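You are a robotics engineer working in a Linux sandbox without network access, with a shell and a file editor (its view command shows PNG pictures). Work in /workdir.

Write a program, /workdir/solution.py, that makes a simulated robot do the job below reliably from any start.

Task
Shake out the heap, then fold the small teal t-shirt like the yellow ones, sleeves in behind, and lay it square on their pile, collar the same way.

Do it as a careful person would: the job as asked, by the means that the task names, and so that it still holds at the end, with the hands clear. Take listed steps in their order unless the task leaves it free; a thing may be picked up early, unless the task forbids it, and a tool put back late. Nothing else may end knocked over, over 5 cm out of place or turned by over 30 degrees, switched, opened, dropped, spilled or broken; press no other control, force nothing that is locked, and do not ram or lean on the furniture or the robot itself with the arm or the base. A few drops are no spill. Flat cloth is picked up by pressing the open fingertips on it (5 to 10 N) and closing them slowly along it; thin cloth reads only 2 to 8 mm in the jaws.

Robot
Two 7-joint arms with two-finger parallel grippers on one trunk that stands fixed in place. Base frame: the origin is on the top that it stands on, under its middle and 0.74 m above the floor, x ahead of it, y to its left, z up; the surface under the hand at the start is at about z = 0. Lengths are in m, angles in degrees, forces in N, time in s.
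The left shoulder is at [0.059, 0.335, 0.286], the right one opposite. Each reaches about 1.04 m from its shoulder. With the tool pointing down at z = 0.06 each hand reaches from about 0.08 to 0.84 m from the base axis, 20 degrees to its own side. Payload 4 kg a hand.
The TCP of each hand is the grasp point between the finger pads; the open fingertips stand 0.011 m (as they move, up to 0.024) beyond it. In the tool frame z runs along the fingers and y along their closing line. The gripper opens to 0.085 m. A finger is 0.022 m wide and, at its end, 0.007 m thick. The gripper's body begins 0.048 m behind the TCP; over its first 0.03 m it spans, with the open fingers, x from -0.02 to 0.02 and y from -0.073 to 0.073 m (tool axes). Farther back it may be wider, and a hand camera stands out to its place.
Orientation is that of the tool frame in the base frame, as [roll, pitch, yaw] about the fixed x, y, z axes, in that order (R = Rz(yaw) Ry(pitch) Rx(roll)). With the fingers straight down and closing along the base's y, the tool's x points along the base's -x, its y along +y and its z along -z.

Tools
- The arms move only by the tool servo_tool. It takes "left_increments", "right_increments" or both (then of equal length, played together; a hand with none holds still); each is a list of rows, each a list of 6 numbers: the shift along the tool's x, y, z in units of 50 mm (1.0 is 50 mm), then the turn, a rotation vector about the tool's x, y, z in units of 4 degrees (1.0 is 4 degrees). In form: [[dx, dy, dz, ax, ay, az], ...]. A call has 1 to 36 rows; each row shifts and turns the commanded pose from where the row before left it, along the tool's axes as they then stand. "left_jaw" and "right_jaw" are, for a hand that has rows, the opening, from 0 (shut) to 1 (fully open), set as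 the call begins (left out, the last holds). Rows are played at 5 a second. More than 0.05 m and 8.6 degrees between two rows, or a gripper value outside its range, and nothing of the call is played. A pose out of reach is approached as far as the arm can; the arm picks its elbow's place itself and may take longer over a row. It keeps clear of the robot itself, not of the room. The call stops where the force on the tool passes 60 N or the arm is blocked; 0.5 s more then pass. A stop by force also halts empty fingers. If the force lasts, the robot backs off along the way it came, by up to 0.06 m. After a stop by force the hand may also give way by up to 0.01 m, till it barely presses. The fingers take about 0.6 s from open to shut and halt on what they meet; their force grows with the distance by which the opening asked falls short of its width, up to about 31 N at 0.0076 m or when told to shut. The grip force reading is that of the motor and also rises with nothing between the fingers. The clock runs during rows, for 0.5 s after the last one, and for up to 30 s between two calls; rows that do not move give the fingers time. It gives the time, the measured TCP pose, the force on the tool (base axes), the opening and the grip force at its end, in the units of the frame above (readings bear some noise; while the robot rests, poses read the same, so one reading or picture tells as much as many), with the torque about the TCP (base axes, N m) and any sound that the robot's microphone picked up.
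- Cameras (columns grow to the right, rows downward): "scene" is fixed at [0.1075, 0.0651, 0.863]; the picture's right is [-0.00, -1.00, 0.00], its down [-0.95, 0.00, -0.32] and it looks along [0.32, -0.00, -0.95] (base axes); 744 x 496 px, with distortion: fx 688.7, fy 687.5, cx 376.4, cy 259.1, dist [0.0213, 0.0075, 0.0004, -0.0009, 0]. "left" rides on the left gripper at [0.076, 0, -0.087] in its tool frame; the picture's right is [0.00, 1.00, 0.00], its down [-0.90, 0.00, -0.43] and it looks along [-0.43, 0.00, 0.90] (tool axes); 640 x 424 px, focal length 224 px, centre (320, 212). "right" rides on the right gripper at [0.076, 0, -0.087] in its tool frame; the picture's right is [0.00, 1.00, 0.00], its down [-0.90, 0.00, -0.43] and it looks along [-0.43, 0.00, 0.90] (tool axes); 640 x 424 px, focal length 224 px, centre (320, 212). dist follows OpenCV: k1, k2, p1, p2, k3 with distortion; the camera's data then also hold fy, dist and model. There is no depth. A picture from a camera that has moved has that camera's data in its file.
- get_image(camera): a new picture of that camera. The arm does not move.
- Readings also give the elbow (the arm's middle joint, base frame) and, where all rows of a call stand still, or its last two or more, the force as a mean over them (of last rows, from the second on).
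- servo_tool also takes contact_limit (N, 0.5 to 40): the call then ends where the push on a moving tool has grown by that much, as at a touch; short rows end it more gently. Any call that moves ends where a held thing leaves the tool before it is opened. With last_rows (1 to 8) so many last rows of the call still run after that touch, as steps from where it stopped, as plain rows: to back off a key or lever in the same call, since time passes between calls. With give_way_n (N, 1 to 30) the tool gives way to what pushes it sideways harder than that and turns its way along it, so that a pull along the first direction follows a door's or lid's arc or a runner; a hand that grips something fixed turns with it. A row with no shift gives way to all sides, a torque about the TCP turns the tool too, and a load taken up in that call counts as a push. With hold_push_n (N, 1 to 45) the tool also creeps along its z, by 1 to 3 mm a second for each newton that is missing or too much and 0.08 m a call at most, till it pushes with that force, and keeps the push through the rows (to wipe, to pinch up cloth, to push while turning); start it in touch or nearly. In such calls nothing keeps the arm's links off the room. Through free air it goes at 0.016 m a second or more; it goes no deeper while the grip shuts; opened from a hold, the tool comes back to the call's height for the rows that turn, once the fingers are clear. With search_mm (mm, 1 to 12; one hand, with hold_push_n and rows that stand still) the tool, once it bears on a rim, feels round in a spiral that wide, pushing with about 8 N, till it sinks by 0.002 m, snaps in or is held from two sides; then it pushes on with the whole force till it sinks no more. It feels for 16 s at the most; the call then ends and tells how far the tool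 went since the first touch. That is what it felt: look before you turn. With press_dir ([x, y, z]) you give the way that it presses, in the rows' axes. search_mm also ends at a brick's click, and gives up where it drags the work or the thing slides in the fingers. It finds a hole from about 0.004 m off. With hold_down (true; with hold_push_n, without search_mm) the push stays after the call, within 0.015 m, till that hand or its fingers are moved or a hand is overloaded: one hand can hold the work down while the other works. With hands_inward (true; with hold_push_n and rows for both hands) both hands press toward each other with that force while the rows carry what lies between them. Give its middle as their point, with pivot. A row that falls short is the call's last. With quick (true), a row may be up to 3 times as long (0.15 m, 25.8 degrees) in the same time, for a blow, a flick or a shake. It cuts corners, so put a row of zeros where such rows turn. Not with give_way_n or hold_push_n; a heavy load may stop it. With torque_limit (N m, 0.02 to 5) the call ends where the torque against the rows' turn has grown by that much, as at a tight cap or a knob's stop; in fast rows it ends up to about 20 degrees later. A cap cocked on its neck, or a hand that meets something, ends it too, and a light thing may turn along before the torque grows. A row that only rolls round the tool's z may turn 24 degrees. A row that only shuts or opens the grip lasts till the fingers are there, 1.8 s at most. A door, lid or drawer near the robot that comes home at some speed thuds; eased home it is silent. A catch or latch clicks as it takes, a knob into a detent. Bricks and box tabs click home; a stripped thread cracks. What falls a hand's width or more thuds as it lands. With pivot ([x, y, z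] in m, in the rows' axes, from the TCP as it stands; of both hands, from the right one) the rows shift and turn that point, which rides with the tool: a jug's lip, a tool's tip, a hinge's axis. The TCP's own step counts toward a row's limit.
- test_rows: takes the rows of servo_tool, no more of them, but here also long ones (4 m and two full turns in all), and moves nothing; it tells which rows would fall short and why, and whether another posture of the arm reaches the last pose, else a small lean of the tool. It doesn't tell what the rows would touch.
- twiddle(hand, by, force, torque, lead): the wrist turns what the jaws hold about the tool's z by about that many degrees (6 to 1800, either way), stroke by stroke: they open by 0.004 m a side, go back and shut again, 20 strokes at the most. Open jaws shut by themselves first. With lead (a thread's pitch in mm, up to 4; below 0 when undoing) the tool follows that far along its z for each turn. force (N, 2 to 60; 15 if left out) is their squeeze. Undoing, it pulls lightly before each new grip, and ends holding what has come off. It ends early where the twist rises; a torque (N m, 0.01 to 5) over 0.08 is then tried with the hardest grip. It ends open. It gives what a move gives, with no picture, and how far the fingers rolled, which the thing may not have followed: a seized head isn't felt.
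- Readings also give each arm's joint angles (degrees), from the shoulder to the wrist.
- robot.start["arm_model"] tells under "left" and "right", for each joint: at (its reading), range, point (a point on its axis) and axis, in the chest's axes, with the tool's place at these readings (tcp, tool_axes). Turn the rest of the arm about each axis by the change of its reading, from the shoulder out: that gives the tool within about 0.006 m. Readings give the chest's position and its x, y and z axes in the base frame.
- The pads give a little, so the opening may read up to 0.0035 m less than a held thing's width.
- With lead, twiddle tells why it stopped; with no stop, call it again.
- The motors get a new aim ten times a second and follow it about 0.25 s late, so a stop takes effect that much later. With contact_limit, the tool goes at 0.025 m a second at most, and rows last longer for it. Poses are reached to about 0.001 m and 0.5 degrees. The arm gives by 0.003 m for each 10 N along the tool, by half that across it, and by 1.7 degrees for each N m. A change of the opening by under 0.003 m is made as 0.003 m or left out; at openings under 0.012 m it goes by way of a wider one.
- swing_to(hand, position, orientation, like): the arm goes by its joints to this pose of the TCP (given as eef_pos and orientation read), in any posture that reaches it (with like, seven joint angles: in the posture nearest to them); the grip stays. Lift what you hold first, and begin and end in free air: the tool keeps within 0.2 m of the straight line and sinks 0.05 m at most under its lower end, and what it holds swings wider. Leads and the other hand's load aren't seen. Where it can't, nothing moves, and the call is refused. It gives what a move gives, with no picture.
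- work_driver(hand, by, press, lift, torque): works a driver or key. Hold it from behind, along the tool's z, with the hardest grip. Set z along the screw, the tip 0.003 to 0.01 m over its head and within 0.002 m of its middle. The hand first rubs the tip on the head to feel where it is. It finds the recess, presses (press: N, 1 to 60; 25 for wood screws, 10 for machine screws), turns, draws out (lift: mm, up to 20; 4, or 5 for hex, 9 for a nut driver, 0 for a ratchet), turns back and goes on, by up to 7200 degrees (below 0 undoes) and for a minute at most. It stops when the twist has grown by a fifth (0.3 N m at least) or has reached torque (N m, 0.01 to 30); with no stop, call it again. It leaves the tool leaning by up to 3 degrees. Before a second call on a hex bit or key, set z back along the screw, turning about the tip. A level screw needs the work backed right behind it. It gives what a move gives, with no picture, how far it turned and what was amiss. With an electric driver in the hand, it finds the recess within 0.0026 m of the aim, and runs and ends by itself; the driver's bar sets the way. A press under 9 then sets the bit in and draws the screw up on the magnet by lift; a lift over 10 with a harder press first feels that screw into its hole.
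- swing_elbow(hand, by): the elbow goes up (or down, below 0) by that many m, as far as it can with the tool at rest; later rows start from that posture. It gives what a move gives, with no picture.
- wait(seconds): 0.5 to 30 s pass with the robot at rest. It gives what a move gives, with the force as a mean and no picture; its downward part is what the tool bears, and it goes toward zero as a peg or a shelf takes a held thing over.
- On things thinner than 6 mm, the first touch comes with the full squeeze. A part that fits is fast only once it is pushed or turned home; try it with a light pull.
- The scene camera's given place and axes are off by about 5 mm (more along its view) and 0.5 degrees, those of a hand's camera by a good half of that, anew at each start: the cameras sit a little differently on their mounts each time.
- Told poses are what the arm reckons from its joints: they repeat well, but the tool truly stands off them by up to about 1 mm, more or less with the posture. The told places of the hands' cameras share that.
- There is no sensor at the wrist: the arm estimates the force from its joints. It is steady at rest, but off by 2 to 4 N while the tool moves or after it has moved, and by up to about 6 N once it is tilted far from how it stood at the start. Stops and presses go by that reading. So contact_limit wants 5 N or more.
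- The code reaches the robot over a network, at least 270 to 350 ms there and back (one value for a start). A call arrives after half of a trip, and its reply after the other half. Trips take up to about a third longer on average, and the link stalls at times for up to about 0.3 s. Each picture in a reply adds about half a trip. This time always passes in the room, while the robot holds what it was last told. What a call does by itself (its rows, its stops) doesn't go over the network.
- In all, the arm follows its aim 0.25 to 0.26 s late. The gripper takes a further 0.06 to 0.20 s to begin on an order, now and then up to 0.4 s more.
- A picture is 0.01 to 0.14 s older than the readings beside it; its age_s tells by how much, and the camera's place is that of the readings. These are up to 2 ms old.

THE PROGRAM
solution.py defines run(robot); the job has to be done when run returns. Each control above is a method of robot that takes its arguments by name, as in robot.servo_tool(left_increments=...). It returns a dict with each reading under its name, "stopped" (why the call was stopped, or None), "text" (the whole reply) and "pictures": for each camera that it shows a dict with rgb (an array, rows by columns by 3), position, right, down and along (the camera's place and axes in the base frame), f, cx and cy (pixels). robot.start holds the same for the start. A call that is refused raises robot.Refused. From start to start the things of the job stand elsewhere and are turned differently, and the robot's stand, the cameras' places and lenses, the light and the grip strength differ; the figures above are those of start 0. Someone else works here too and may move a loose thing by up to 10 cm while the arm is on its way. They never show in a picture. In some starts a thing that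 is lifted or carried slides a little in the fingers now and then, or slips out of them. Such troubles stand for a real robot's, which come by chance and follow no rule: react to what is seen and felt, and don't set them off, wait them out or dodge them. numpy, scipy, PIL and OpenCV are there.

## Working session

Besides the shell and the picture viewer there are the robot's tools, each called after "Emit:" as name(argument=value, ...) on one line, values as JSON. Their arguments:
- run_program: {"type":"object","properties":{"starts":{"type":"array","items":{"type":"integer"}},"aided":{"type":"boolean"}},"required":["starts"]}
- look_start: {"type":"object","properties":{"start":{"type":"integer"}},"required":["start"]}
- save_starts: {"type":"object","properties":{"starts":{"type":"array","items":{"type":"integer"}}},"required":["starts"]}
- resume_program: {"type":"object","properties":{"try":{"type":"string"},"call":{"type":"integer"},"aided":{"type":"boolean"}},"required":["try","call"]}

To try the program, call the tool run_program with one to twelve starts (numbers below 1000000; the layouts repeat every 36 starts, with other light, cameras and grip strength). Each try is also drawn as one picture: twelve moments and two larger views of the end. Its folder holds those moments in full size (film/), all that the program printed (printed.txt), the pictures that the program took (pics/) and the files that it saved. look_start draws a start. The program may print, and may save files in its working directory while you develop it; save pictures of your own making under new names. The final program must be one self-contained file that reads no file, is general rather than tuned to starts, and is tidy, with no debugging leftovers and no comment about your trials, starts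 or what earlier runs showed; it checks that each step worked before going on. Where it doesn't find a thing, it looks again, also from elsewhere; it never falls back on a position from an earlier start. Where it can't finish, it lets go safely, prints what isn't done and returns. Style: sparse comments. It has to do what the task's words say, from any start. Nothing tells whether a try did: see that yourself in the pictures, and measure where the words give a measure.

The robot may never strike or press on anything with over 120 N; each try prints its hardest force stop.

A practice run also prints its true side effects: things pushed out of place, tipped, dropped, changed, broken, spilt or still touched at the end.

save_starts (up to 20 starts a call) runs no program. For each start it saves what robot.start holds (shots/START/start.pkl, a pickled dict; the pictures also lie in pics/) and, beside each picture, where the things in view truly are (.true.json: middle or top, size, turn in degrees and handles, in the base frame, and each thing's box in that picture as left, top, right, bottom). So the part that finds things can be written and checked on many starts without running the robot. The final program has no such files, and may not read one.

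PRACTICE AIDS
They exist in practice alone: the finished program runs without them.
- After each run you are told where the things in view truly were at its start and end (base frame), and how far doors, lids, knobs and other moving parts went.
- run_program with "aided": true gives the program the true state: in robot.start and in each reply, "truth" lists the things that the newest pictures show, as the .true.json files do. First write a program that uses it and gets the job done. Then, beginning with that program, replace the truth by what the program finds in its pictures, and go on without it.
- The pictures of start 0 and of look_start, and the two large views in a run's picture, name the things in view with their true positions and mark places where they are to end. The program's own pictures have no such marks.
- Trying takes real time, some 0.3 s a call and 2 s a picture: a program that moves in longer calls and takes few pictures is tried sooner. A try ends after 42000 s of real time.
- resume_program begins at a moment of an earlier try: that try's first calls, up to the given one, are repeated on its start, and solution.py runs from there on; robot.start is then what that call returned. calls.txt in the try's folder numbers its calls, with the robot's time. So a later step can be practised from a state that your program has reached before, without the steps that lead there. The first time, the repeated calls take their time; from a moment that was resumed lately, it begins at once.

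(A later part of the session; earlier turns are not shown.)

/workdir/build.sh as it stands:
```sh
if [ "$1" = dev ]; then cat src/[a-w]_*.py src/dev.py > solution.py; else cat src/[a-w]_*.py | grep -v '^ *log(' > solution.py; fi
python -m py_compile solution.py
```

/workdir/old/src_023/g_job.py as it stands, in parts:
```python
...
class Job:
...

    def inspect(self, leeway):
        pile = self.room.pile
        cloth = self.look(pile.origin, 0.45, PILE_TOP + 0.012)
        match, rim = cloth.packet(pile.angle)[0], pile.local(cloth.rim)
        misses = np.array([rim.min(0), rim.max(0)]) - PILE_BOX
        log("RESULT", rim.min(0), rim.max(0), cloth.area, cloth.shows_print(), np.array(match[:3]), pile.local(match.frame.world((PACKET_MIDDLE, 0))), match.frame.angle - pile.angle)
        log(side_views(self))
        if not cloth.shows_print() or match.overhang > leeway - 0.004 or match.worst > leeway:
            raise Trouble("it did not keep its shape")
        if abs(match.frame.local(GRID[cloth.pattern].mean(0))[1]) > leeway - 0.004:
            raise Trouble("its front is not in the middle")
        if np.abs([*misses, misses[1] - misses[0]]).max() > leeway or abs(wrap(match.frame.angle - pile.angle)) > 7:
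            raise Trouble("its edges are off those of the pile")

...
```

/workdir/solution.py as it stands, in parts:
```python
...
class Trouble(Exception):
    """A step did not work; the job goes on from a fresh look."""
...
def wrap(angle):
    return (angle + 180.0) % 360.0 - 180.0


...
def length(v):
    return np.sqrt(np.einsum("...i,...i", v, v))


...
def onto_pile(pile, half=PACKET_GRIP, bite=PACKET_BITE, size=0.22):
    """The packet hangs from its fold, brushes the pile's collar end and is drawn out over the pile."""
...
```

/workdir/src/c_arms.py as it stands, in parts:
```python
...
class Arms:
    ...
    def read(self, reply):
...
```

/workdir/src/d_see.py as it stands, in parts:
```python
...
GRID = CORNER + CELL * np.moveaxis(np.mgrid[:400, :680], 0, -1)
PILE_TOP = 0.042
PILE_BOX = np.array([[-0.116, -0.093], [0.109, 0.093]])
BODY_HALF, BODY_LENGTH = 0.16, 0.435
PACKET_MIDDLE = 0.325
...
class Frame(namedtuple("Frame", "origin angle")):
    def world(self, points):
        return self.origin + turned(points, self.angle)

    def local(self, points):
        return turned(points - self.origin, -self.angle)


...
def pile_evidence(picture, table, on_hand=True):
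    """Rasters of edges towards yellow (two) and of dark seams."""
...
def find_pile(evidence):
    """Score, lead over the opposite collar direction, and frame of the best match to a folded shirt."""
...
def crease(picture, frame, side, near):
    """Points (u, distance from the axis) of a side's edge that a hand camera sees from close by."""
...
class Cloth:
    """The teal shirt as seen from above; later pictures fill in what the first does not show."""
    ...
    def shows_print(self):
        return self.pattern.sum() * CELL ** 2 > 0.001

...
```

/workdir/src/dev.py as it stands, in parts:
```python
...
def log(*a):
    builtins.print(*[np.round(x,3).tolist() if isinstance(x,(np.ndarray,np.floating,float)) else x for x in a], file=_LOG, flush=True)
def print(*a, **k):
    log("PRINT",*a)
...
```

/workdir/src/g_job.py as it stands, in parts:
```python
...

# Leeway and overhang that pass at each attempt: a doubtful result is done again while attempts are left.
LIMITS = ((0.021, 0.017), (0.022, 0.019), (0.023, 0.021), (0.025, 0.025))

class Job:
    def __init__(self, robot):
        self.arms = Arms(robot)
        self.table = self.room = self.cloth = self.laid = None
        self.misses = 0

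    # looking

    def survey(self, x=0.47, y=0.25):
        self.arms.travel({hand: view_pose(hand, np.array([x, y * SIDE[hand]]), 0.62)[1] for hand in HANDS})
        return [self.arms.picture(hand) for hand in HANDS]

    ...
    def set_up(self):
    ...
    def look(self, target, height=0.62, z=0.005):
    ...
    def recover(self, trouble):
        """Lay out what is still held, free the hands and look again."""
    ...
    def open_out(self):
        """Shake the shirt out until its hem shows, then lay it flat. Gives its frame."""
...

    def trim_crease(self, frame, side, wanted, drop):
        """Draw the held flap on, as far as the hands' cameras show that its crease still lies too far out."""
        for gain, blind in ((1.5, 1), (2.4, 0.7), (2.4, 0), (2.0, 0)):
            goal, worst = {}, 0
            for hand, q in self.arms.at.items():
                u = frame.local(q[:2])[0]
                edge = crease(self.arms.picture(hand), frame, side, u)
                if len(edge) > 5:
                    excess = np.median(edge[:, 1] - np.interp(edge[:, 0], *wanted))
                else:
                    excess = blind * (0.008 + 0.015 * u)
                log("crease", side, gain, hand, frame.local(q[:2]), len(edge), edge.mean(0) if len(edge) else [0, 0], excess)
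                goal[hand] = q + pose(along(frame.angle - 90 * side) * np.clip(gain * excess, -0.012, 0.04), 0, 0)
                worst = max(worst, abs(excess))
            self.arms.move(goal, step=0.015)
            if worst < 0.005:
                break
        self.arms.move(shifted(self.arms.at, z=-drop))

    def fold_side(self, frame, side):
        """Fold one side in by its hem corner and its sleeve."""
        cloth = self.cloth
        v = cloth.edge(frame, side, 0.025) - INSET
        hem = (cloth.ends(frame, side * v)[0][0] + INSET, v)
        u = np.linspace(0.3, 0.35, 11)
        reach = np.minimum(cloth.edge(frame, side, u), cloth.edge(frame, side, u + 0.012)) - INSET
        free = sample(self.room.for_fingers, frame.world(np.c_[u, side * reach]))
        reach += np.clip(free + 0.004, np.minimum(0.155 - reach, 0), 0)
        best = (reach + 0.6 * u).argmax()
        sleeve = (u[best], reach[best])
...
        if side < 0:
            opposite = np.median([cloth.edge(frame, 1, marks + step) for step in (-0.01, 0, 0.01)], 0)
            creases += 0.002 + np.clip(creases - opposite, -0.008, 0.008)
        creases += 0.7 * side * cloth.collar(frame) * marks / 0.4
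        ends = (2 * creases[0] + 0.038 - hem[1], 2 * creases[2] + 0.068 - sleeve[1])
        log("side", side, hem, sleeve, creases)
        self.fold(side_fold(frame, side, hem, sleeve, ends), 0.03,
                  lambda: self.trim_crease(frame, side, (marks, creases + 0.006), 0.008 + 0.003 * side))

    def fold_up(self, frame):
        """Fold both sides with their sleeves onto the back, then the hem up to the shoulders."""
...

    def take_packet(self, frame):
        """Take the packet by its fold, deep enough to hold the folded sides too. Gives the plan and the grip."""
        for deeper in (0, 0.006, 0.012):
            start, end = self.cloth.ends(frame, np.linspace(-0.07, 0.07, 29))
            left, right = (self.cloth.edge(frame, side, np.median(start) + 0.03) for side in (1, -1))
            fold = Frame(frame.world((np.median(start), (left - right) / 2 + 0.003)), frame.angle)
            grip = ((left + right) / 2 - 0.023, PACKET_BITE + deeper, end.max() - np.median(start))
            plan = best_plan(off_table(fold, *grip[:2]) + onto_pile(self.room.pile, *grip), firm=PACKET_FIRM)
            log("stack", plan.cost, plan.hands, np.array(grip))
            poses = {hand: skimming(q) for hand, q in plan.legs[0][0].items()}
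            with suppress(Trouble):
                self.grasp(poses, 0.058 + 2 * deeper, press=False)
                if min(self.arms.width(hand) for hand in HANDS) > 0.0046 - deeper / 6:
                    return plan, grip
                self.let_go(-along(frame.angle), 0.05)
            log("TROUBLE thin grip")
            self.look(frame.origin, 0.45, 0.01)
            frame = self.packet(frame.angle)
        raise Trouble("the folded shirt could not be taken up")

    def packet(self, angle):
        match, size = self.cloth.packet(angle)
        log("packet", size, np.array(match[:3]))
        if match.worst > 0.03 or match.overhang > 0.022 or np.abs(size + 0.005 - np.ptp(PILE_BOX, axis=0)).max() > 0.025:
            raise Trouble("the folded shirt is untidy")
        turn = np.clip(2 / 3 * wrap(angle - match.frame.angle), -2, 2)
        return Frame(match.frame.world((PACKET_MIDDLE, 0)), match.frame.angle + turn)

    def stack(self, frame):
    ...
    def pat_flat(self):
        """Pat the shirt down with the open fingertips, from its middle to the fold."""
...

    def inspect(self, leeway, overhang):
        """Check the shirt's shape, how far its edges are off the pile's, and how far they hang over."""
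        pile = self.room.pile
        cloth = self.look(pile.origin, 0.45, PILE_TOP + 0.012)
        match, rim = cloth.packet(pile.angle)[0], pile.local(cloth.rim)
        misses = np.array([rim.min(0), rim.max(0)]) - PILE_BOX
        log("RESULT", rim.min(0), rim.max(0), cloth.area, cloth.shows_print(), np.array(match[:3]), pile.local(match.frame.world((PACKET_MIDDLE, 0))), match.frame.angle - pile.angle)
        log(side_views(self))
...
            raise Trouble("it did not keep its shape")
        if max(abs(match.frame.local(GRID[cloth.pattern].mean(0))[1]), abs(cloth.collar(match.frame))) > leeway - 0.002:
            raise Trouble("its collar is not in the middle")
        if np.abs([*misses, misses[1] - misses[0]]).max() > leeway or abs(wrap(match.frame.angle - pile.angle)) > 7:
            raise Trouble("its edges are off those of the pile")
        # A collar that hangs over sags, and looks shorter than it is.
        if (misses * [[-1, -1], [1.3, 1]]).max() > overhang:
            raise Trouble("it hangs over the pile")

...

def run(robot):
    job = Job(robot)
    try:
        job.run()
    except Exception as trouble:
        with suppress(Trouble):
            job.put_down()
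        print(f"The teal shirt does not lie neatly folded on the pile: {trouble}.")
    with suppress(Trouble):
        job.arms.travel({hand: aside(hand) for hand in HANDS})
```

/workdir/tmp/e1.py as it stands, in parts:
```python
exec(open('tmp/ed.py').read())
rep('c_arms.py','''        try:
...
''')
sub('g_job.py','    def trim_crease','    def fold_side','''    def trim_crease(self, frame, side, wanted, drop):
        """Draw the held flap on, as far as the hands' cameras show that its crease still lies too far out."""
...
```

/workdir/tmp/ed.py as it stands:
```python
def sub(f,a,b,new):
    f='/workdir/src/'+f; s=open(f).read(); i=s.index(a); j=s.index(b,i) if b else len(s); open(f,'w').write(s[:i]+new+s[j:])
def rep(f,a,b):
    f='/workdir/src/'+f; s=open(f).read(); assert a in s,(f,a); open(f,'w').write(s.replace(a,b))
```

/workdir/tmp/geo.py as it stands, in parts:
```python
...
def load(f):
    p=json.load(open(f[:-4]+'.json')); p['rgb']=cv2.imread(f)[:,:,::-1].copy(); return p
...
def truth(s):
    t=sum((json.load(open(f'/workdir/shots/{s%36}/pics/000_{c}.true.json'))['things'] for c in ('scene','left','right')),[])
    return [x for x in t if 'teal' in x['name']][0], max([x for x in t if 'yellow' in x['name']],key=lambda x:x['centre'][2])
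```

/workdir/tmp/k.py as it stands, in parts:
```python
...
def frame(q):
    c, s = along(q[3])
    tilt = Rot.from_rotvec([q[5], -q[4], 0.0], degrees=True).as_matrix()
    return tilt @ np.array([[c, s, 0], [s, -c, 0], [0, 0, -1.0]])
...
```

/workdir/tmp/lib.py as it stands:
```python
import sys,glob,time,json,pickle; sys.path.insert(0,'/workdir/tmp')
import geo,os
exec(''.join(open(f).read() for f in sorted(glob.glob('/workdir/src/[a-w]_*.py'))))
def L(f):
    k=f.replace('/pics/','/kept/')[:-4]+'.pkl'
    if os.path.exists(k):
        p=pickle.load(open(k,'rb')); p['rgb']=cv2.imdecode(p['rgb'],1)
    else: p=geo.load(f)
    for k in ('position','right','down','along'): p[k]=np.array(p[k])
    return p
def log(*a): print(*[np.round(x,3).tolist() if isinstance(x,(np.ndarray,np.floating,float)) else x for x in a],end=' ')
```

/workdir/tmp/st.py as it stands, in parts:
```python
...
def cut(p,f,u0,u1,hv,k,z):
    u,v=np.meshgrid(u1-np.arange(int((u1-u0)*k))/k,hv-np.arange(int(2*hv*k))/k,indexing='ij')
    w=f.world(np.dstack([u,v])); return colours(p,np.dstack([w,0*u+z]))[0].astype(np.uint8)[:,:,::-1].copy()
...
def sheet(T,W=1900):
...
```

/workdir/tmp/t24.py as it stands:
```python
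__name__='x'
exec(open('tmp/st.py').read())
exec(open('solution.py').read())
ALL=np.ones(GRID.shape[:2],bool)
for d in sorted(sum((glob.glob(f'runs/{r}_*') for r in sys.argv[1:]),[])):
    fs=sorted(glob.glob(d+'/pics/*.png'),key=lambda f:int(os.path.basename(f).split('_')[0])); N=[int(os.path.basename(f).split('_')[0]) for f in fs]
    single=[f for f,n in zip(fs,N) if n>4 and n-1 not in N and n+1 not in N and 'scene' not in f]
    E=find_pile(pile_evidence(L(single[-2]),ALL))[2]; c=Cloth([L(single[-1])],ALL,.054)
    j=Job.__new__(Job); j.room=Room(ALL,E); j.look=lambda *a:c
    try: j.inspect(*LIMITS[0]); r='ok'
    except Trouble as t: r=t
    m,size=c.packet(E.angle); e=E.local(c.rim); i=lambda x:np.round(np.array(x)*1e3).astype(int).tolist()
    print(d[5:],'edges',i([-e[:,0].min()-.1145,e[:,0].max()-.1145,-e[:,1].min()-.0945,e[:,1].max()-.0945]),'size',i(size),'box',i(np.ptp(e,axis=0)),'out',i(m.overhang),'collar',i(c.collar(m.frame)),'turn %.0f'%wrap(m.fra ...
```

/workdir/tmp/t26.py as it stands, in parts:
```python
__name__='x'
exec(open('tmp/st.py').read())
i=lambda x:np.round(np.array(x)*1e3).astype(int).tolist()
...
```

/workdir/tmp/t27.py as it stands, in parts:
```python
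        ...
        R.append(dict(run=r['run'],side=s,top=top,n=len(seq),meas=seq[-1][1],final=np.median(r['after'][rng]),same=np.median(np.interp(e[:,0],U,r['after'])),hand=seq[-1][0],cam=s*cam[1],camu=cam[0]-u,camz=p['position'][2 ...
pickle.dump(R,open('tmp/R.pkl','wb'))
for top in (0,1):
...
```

```bash
cd /workdir && cat > tmp/t28.py <<'E'
__name__='x'
exec(open('tmp/st.py').read())
R=pickle.load(open('tmp/R.pkl','rb'))
for top in (1,0):
    X=[r for r in R if r['top']==top]; g=lambda k:np.array([r[k] for r in X],float)*(1 if k in('side','n') else 1e3)
    y=g('final')-g('drag')-g('meas')
    for ks in (['side'],['side','cam'],['side','hand'],['side','cam','camz'],['side','cam','hand'],['side','cam','camu'],['side','cam','grip'],['side','cam','meas'],['side','hand','grip'],['side','hand','grip','meas'],['side','cam','grip','meas'],['side','cam','hand','grip','meas','camu','camz']):
        A=np.c_[np.ones(len(y)),np.array([g(k)-(g(k).mean() if k!='side' else 0) for k in ks]).T]; w=np.linalg.lstsq(A,y,rcond=None)[0]
        print(top,ks,w.round(2),'rms %.1f'%(y-A@w).std())
X=sorted([r for r in R if r['top']],key=lambda r:r['final']-r['drag']); T=[]
for r in X[:12]+X[-12:]:
    F=Frame(*r['F']); o=cut(L(r['file']),F,.25,.47,.15,1000,.008)
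    o[::3,int((.15-r['side']*r['meas'])*1000)]=(0,0,255); o[::3,int((.15-r['side']*r['final'])*1000)]=(255,0,0)
    cv2.putText(o,f"{r['run'][9:]} {r['side']} f{r['final']*1e3:.0f} d{r['drag']*1e3:.0f} c{r['cam']*1e3:.0f} g{r['grip']*1e3:.0f}",(2,13),0,.45,(255,255,255),1); T.append(o)
    cv2.putText(o,' '.join(f'{a*1e3:.0f}:{b*1e3:.0f}' for a,b in r['seq']),(2,28),0,.45,(0,255,255),1)
sheet(T)
E
python tmp/t28.py
```

```text
1 ['side'] [-9.96  3.01] rms 7.4
1 ['side', 'cam'] [-9.96  3.17  0.08] rms 6.8
1 ['side', 'hand'] [-9.96  3.3   0.08] rms 7.0
1 ['side', 'cam', 'camz'] [-9.95  2.92  0.07  0.17] rms 6.5
1 ['side', 'cam', 'hand'] [-9.95  2.98  0.17 -0.1 ] rms 6.7
1 ['side', 'cam', 'camu'] [-9.96  3.16  0.08 -0.  ] rms 6.8
1 ['side', 'cam', 'grip'] [-9.95  2.97  0.14  0.14] rms 6.6
1 ['side', 'cam', 'meas'] [-9.95  2.31  0.1  -0.44] rms 6.6
1 ['side', 'hand', 'grip'] [-9.96  3.23  0.15  0.13] rms 6.8
1 ['side', 'hand', 'grip', 'meas'] [-9.95  1.92  0.21  0.21 -0.67] rms 6.5
1 ['side', 'cam', 'grip', 'meas'] [-9.95  1.54  0.19  0.21 -0.68] rms 6.2
1 ['side', 'cam', 'hand', 'grip', 'meas', 'camu', 'camz'] [-9.95  1.51  0.11  0.08  0.2  -0.67 -0.    0.12] rms 6.1
0 ['side'] [-9.27 -0.36] rms 5.4
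0 ['side', 'cam'] [-9.27  0.14  0.05] rms 5.3
0 ['side', 'hand'] [-9.27  0.3   0.08] rms 5.3
0 ['side', 'cam', 'camz'] [-9.27  0.19  0.06  0.09] rms 5.2
0 ['side', 'cam', 'hand'] [-9.27  0.28 -0.02  0.1 ] rms 5.3
0 ['side', 'cam', 'camu'] [-9.27  0.18  0.06 -0.02] rms 5.3
0 ['side', 'cam', 'grip'] [-9.27  0.13  0.04 -0.13] rms 5.3
0 ['side', 'cam', 'meas'] [-9.27 -0.67  0.08 -0.39] rms 5.2
0 ['side', 'hand', 'grip'] [-9.27  0.27  0.08 -0.09] rms 5.3
0 ['side', 'hand', 'grip', 'meas'] [-9.27 -0.57  0.11 -0.08 -0.4 ] rms 5.1
0 ['side', 'cam', 'grip', 'meas'] [-9.27 -0.69  0.07 -0.13 -0.39] rms 5.1
0 ['side', 'cam', 'hand', 'grip', 'meas', 'camu', 'camz'] [-9.27 -0.63  0.05  0.06 -0.09 -0.43 -0.    0.09] rms 5.0
```

View /workdir/tmp/a.jpg

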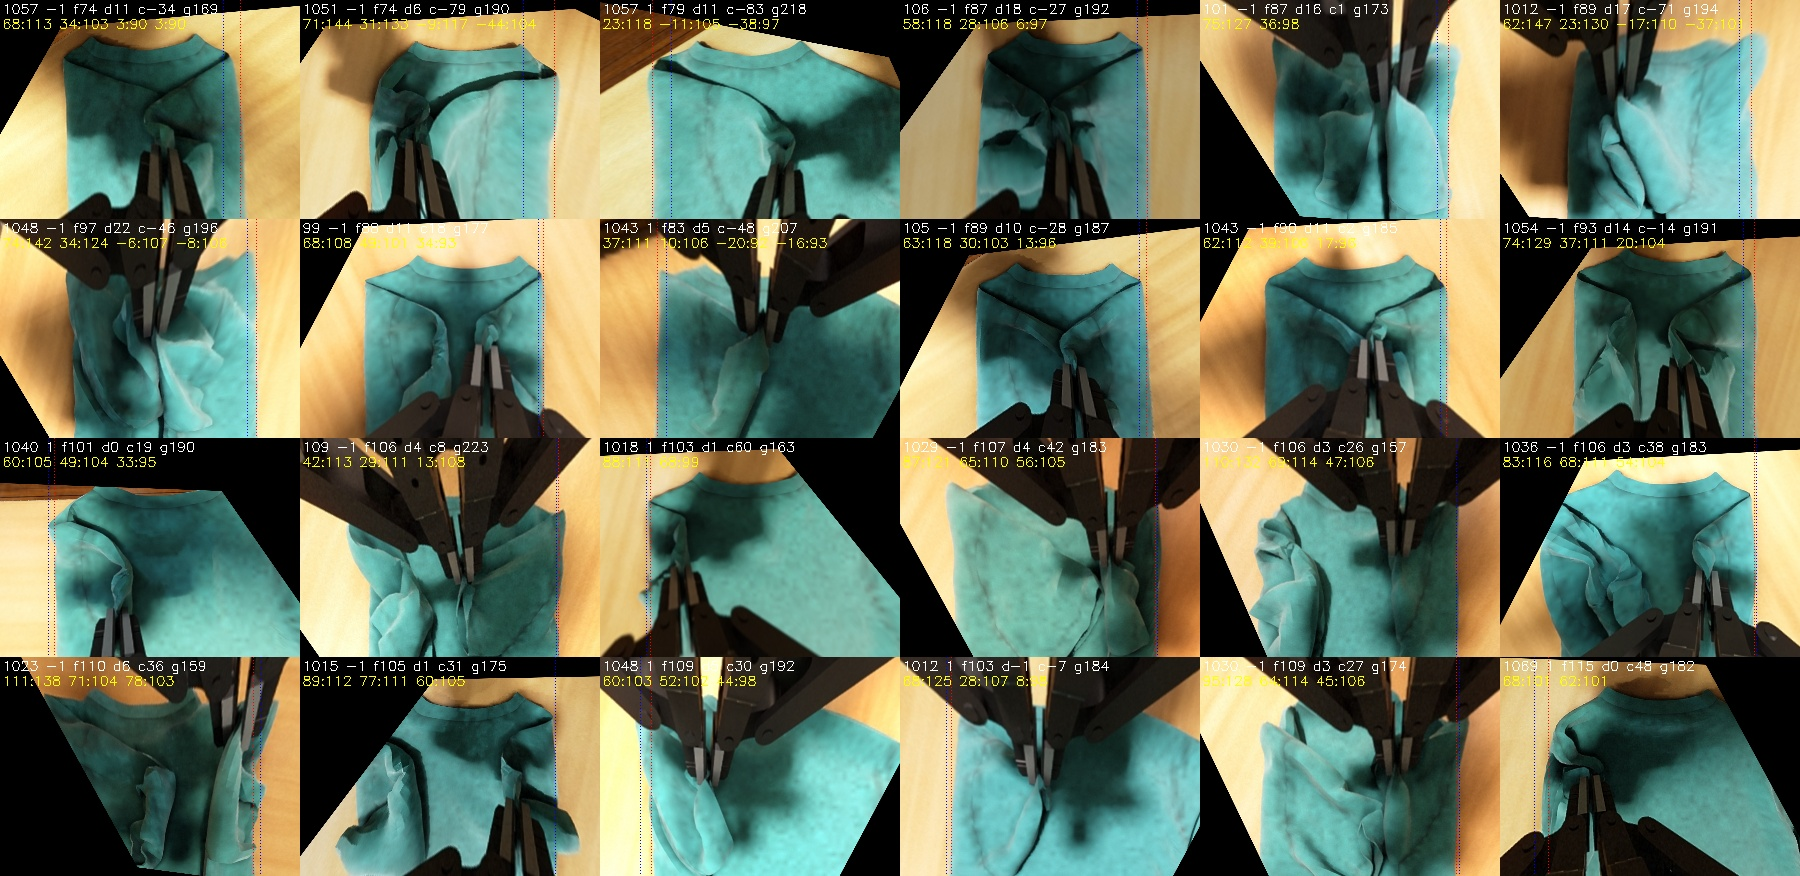

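```bash
cd /workdir && cp -r src old/src_028 && cp solution.py old/solution_028.py && python - <<'E'
exec(open('tmp/ed.py').read())
rep('d_see.py','PILE_BOX = np.array([[-0.116, -0.093], [0.109, 0.093]])','PILE_BOX = np.array([[-0.117, -0.094], [0.112, 0.095]])')
sub('g_job.py','# Leeway and overhang','\n\n\nclass Job','''# How far off the result may be at each attempt: a doubtful one is done again while attempts are left.
LEEWAYS = (0.018, 0.019, 0.021, 0.023, 0.025)''')
rep('g_job.py','''        self.misses = 0

    # looking''','''        self.misses, self.leeway = 0, LEEWAYS[0]
        self.aim = Frame(np.zeros(2), -1.0)

    # looking''')
sub('g_job.py','    def trim_crease(','                log("crease"','''    def trim_crease(self, frame, side, wanted, sleeve, drop):
        """Draw the held flap on, as far as the hands' cameras show that its crease still lies too far out."""
        for gain, blind in ((1.5, 1), (2.4, 0.7), (2.4, 0), (2.0, 0)):
            goal, worst = {}, 0
            for hand, q in self.arms.at.items():
                u, picture = frame.local(q[:2])[0], self.arms.picture(hand)
                edge = crease(picture, frame, side, u)
                if len(edge) > 5:
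                    excess = np.median(edge[:, 1] - np.interp(edge[:, 0], *wanted))
                    if u > BODY_LENGTH / 2:
                        # The raised sleeve hides its crease, so the way that the hand has come counts as well.
                        halfway = (sleeve + side * frame.local(np.array(picture["position"][:2]))[1]) / 2
                        excess = 0.57 * excess + 0.36 * (halfway + 0.007 - np.interp(u, *wanted))
                else:
                    excess = blind * (0.008 + 0.015 * u)
''')
rep('g_job.py','np.array([0.0855, 0.092, 0.091])','np.array([0.0855, 0.092, 0.0905])')
rep('g_job.py','creases += 0.002 + np.clip','creases += 0.004 + np.clip')
rep('g_job.py','creases += 0.7 * side * cloth.collar(frame) * marks / 0.4','creases += np.clip(0.7 * side * cloth.collar(frame), -0.005, 0.012) * marks / 0.4')
rep('g_job.py','(marks, creases + 0.006), 0.008','(marks, creases + 0.006), sleeve[1], 0.008')
rep('g_job.py','''        if match.worst > 0.03 or match.overhang > 0.022 or np.abs(size + 0.005 - np.ptp(PILE_BOX, axis=0)).max() > 0.025:
''','''        flattened = size + 0.01
        if match.worst > 0.03 or match.overhang > 0.022 or np.abs(flattened - np.ptp(PILE_BOX, axis=0)).max() > 0.025:
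''')
rep('g_job.py','''    def take_packet(self, frame):''','''    def target(self):
        return Frame(self.room.pile.world(self.aim.origin), self.room.pile.angle + self.aim.angle)

    def take_packet(self, frame):''')
rep('g_job.py','onto_pile(self.room.pile, ','onto_pile(self.target(), ')
sub('g_job.py','    def inspect(','\n\ndef run(robot)','''    def inspect(self):
        """Check the shirt's shape and place on the pile; another attempt would aim off by part of the miss."""
        pile, leeway = self.room.pile, self.leeway
        cloth = self.look(pile.origin, 0.45, PILE_TOP + 0.012)
        match, rim = cloth.packet(pile.angle)[0], pile.local(cloth.rim)
        misses, turn = np.array([rim.min(0), rim.max(0)]) - PILE_BOX, wrap(match.frame.angle - pile.angle)
        log("RESULT", rim.min(0), rim.max(0), cloth.area, cloth.shows_print(), np.array(match[:3]), pile.local(match.frame.world((PACKET_MIDDLE, 0))), turn)
        if not cloth.shows_print() or match.overhang > 0.015 or match.worst > leeway:
            raise Trouble("it did not keep its shape")
        self.aim = Frame(self.aim.origin - np.clip(0.6 * misses.mean(0), -0.01, 0.01),
                         self.aim.angle - np.clip(0.5 * turn, -2, 2))
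        collar, chest = cloth.collar(match.frame), match.frame.local(GRID[cloth.pattern].mean(0))[1]
        on_pile = pile.local(match.frame.world((BODY_LENGTH, collar)))[1]
        if max(abs(collar), abs(chest), abs(on_pile) - 0.005) > leeway:
            raise Trouble("its collar is not in the middle")
        if np.abs([*misses, misses[1] - misses[0]]).max() > leeway or abs(turn) > 7:
            raise Trouble("its edges are off those of the pile")
        # A collar that hangs over sags, and looks shorter than it is.
        if (misses * [[-1, -1], [1.3, 1]]).max() > leeway - 0.002:
            raise Trouble("it hangs over the pile")

    def run(self):
        self.set_up()
        for leeway in LEEWAYS:
            try:
                self.stack(self.fold_up(self.open_out()))
                self.pat_flat()
                return self.inspect(leeway)
            except Trouble as trouble:
                if leeway == LEEWAYS[-1]:
                    raise
                self.recover(trouble)
''')
rep('g_job.py','self.misses, self.leeway = 0, LEEWAYS[0]','self.misses = 0')
rep('g_job.py','def inspect(self):','def inspect(self, leeway):')
rep('g_job.py','pile, leeway = self.room.pile, self.leeway','pile = self.room.pile')
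s=open('tmp/t24.py').read().replace('j.inspect(*LIMITS[0])','j.aim=Frame(np.zeros(2),0); j.inspect(LEEWAYS[0])')
s=s.replace("E=find_pile(pile_evidence(L(single[-2]),ALL))[2];","t=geo.truth(int(d.split('start')[1]))[1]; near=length(GRID-t['centre'][:2])<.2; E=next(r for r in (find_pile(pile_evidence(L(f),near)) for f in single[-2::-1] if length(L(f)['position'][:2]-t['centre'][:2])<.15) if r[0]>.7)[2];")
open('tmp/t24.py','w').write(s)
E
sh build.sh; python tmp/t24.py 023 024 027 028 | grep -v ' ok$'; python - <<'E'
import os; os.chdir('/workdir'); __name__='x'
exec(open('tmp/st.py').read())
ALL=np.ones(GRID.shape[:2],bool); d='runs/028_start1051'
fs=sorted(glob.glob(d+'/pics/*.png')); N=[int(os.path.basename(f).split('_')[0]) for f in fs]
for f,n in zip(fs,N):
    p=L(f)
    if n>80 and 'scene' not in f and n-1 not in N and n+1 not in N:
        c=Cloth([p],ALL); print(f[-13:],round(c.area,3),c.middle.round(3) if c.found else '')
print(N)
E
```

```text
024_start1015 edges [7, 1, -8, 19] size [237, 190] box [237, 200] out 6 collar 13 turn 2 its collar is not in the middle
024_start1039 edges [10, -5, 8, -3] size [233, 188] box [234, 194] out 6 collar -19 turn -3 its collar is not in the middle
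028_start1051 edges [12, -21, -5, 11] size [222, 180] box [220, 195] out 12 collar 9 turn 3 its collar is not in the middle
028_start1054 edges [2, -3, -11, 6] size [228, 177] box [228, 184] out 9 collar 15 turn 2 its collar is not in the middle
028_start1057 edges [6, -14, -14, -9] size [220, 157] box [221, 165] out 14 collar 0 turn 1 its edges are off those of the pile
028_start1066 edges [9, 3, 13, -6] size [237, 185] box [241, 196] out 13 collar -8 turn -5 its collar is not in the middle
028_start1069 edges [10, -4, -8, 6] size [232, 179] box [235, 187] out 12 collar 10 turn 3 its collar is not in the middle
/086_left.png 0.138 [ 0.39  -0.256]
/088_left.png 0.138 [ 0.389 -0.259]
/126_left.png 0.136 [ 0.376 -0.249]
/128_left.png 0.137 [ 0.372 -0.25 ]
/139_left.png 0.135 [ 0.376 -0.247]
/141_left.png 0.137 [ 0.374 -0.25 ]
/167_left.png 0.107 [ 0.329 -0.245]
/169_left.png 0.109 [ 0.325 -0.247]
/197_left.png 0.068 [ 0.363 -0.244]
215_right.png 0.036 [ 0.375 -0.337]
/217_left.png 0.0 
/251_left.png 0.047 [0.342 0.096]
[0, 0, 0, 2, 3, 4, 6, 9, 13, 14, 21, 22, 23, 51, 61, 63, 70, 71, 72, 86, 88, 98, 99, 106, 107, 108, 126, 128, 134, 135, 139, 141, 145, 146, 152, 153, 155, 156, 158, 159, 167, 169, 172, 173, 179, 180, 182, 183, 185, 186, 188, 189, 197, 204, 205, 215, 217, 222, 223, 233, 234, 235, 251]
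```

```bash
cd /workdir && ls && wc -l solution.py && cat build.sh && ls src tmp | head -100 && diff solution.py old/solution_028.py | head -150
```

```text
__pycache__
build.sh
old
pics
runs
shots
solution.py
src
start0
tmp
1389 solution.py
if [ "$1" = dev ]; then cat src/[a-w]_*.py src/dev.py > solution.py; else cat src/[a-w]_*.py | grep -v '^ *log(' > solution.py; fi
python -m py_compile solution.py
src:
a_head.py
b_kin.py
c_arms.py
d_see.py
dev.py
e_plan.py
f_site.py
g_job.py
x_survey.py
x_t.py

tmp:
C.pkl
D.pkl
K.pkl
R.pkl
a.jpg
a.py
b.jpg
brief.py
cr.py
cr2.py
e1.py
ed.py
flat.pkl
geo.py
gw.py
hang.py
ins.py
jd.py
k.py
lib.py
lo.py
log.txt
m0.jpg
m1.jpg
m2.jpg
m2.py
mont.py
nk.py
nk2.py
nk3.py
o.py
o1
o1.txt
o2
o2.txt
o3.txt
p.py
pe.py
pl.py
pm.py
prof.py
reg.py
room0.pkl
room1.pkl
room10.pkl
room11.pkl
room12.pkl
room13.pkl
room14.pkl
room15.pkl
room16.pkl
room17.pkl
room18.pkl
room19.pkl
room2.pkl
room20.pkl
room21.pkl
room22.pkl
room23.pkl
room25.pkl
room26.pkl
room27.pkl
room28.pkl
room29.pkl
room3.pkl
room30.pkl
room31.pkl
room32.pkl
room33.pkl
room34.pkl
room35.pkl
room4.pkl
room5.pkl
room6.pkl
room7.pkl
room8.pkl
room9.pkl
rows.py
st.py
sv.py
t1.py
t10.py
t11.py
t12.py
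t13.py
t14.py
t15.py
350c350
< PILE_BOX = np.array([[-0.117, -0.094], [0.112, 0.095]])
---
> PILE_BOX = np.array([[-0.116, -0.093], [0.109, 0.093]])
905,906c905,906
< # How far off the result may be at each attempt: a doubtful one is done again while attempts are left.
< LEEWAYS = (0.018, 0.019, 0.021, 0.023, 0.025)
---
> # Leeway and overhang that pass at each attempt: a doubtful result is done again while attempts are left.
> LIMITS = ((0.021, 0.017), (0.022, 0.019), (0.023, 0.021), (0.025, 0.025))
914d913
<         self.aim = Frame(np.zeros(2), -1.0)
1221c1220
<     def trim_crease(self, frame, side, wanted, sleeve, drop):
---
>     def trim_crease(self, frame, side, wanted, drop):
1226,1227c1225,1226
<                 u, picture = frame.local(q[:2])[0], self.arms.picture(hand)
<                 edge = crease(picture, frame, side, u)
---
>                 u = frame.local(q[:2])[0]
>                 edge = crease(self.arms.picture(hand), frame, side, u)
1230,1233d1228
<                     if u > BODY_LENGTH / 2:
<                         # The raised sleeve hides its crease, so the way that the hand has come counts as well.
<                         halfway = (sleeve + side * frame.local(np.array(picture["position"][:2]))[1]) / 2
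<                         excess = 0.57 * excess + 0.36 * (halfway + 0.007 - np.interp(u, *wanted))
1254c1249
<         marks, creases = np.array([0.03, 0.24, 0.34]), np.array([0.0855, 0.092, 0.0905])
---
>         marks, creases = np.array([0.03, 0.24, 0.34]), np.array([0.0855, 0.092, 0.091])
1257,1258c1252,1253
<             creases += 0.004 + np.clip(creases - opposite, -0.008, 0.008)
<         creases += np.clip(0.7 * side * cloth.collar(frame), -0.005, 0.012) * marks / 0.4
---
>             creases += 0.002 + np.clip(creases - opposite, -0.008, 0.008)
>         creases += 0.7 * side * cloth.collar(frame) * marks / 0.4
1261c1256
<                   lambda: self.trim_crease(frame, side, (marks, creases + 0.006), sleeve[1], 0.008 + 0.003 * side))
---
>                   lambda: self.trim_crease(frame, side, (marks, creases + 0.006), 0.008 + 0.003 * side))
1292,1294d1286
<     def target(self):
<         return Frame(self.room.pile.world(self.aim.origin), self.room.pile.angle + self.aim.angle)
< 
1302c1294
<             plan = best_plan(off_table(fold, *grip[:2]) + onto_pile(self.target(), *grip), firm=PACKET_FIRM)
---
>             plan = best_plan(off_table(fold, *grip[:2]) + onto_pile(self.room.pile, *grip), firm=PACKET_FIRM)
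1315,1316c1307
<         flattened = size + 0.01
<         if match.worst > 0.03 or match.overhang > 0.022 or np.abs(flattened - np.ptp(PILE_BOX, axis=0)).max() > 0.025:
---
>         if match.worst > 0.03 or match.overhang > 0.022 or np.abs(size + 0.005 - np.ptp(PILE_BOX, axis=0)).max() > 0.025:
1330c1321
<         self.carry(onto_pile(self.target(), half, bite, size), plan.hands, 0.02, firm=PACKET_FIRM)
---
>         self.carry(onto_pile(self.room.pile, half, bite, size), plan.hands, 0.02, firm=PACKET_FIRM)
1347,1348c1338,1339
<     def inspect(self, leeway):
<         """Check the shirt's shape and place on the pile; another attempt would aim off by part of the miss."""
---
>     def inspect(self, leeway, overhang):
>         """Check the shirt's shape, how far its edges are off the pile's, and how far they hang over."""
1352c1343
<         misses, turn = np.array([rim.min(0), rim.max(0)]) - PILE_BOX, wrap(match.frame.angle - pile.angle)
---
>         misses = np.array([rim.min(0), rim.max(0)]) - PILE_BOX
1355,1359c1346
<         self.aim = Frame(self.aim.origin - np.clip(0.6 * misses.mean(0), -0.01, 0.01),
<                          self.aim.angle - np.clip(0.5 * turn, -2, 2))
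<         collar, chest = cloth.collar(match.frame), match.frame.local(GRID[cloth.pattern].mean(0))[1]
<         on_pile = pile.local(match.frame.world((BODY_LENGTH, collar)))[1]
<         if max(abs(collar), abs(chest), abs(on_pile) - 0.005) > leeway:
---
>         if max(abs(match.frame.local(GRID[cloth.pattern].mean(0))[1]), abs(cloth.collar(match.frame))) > leeway - 0.002:
1361c1348
<         if np.abs([*misses, misses[1] - misses[0]]).max() > leeway or abs(turn) > 7:
---
>         if np.abs([*misses, misses[1] - misses[0]]).max() > leeway or abs(wrap(match.frame.angle - pile.angle)) > 7:
1364c1351
<         if (misses * [[-1, -1], [1.3, 1]]).max() > leeway - 0.002:
---
>         if (misses * [[-1, -1], [1.3, 1]]).max() > overhang:
1369c1356
<         for leeway in LEEWAYS:
---
>         for limits in LIMITS:
1373c1360
<                 return self.inspect(leeway)
---
>                 return self.inspect(*limits)
1375c1362
<                 if leeway == LEEWAYS[-1]:
---
>                 if limits == LIMITS[-1]:
```

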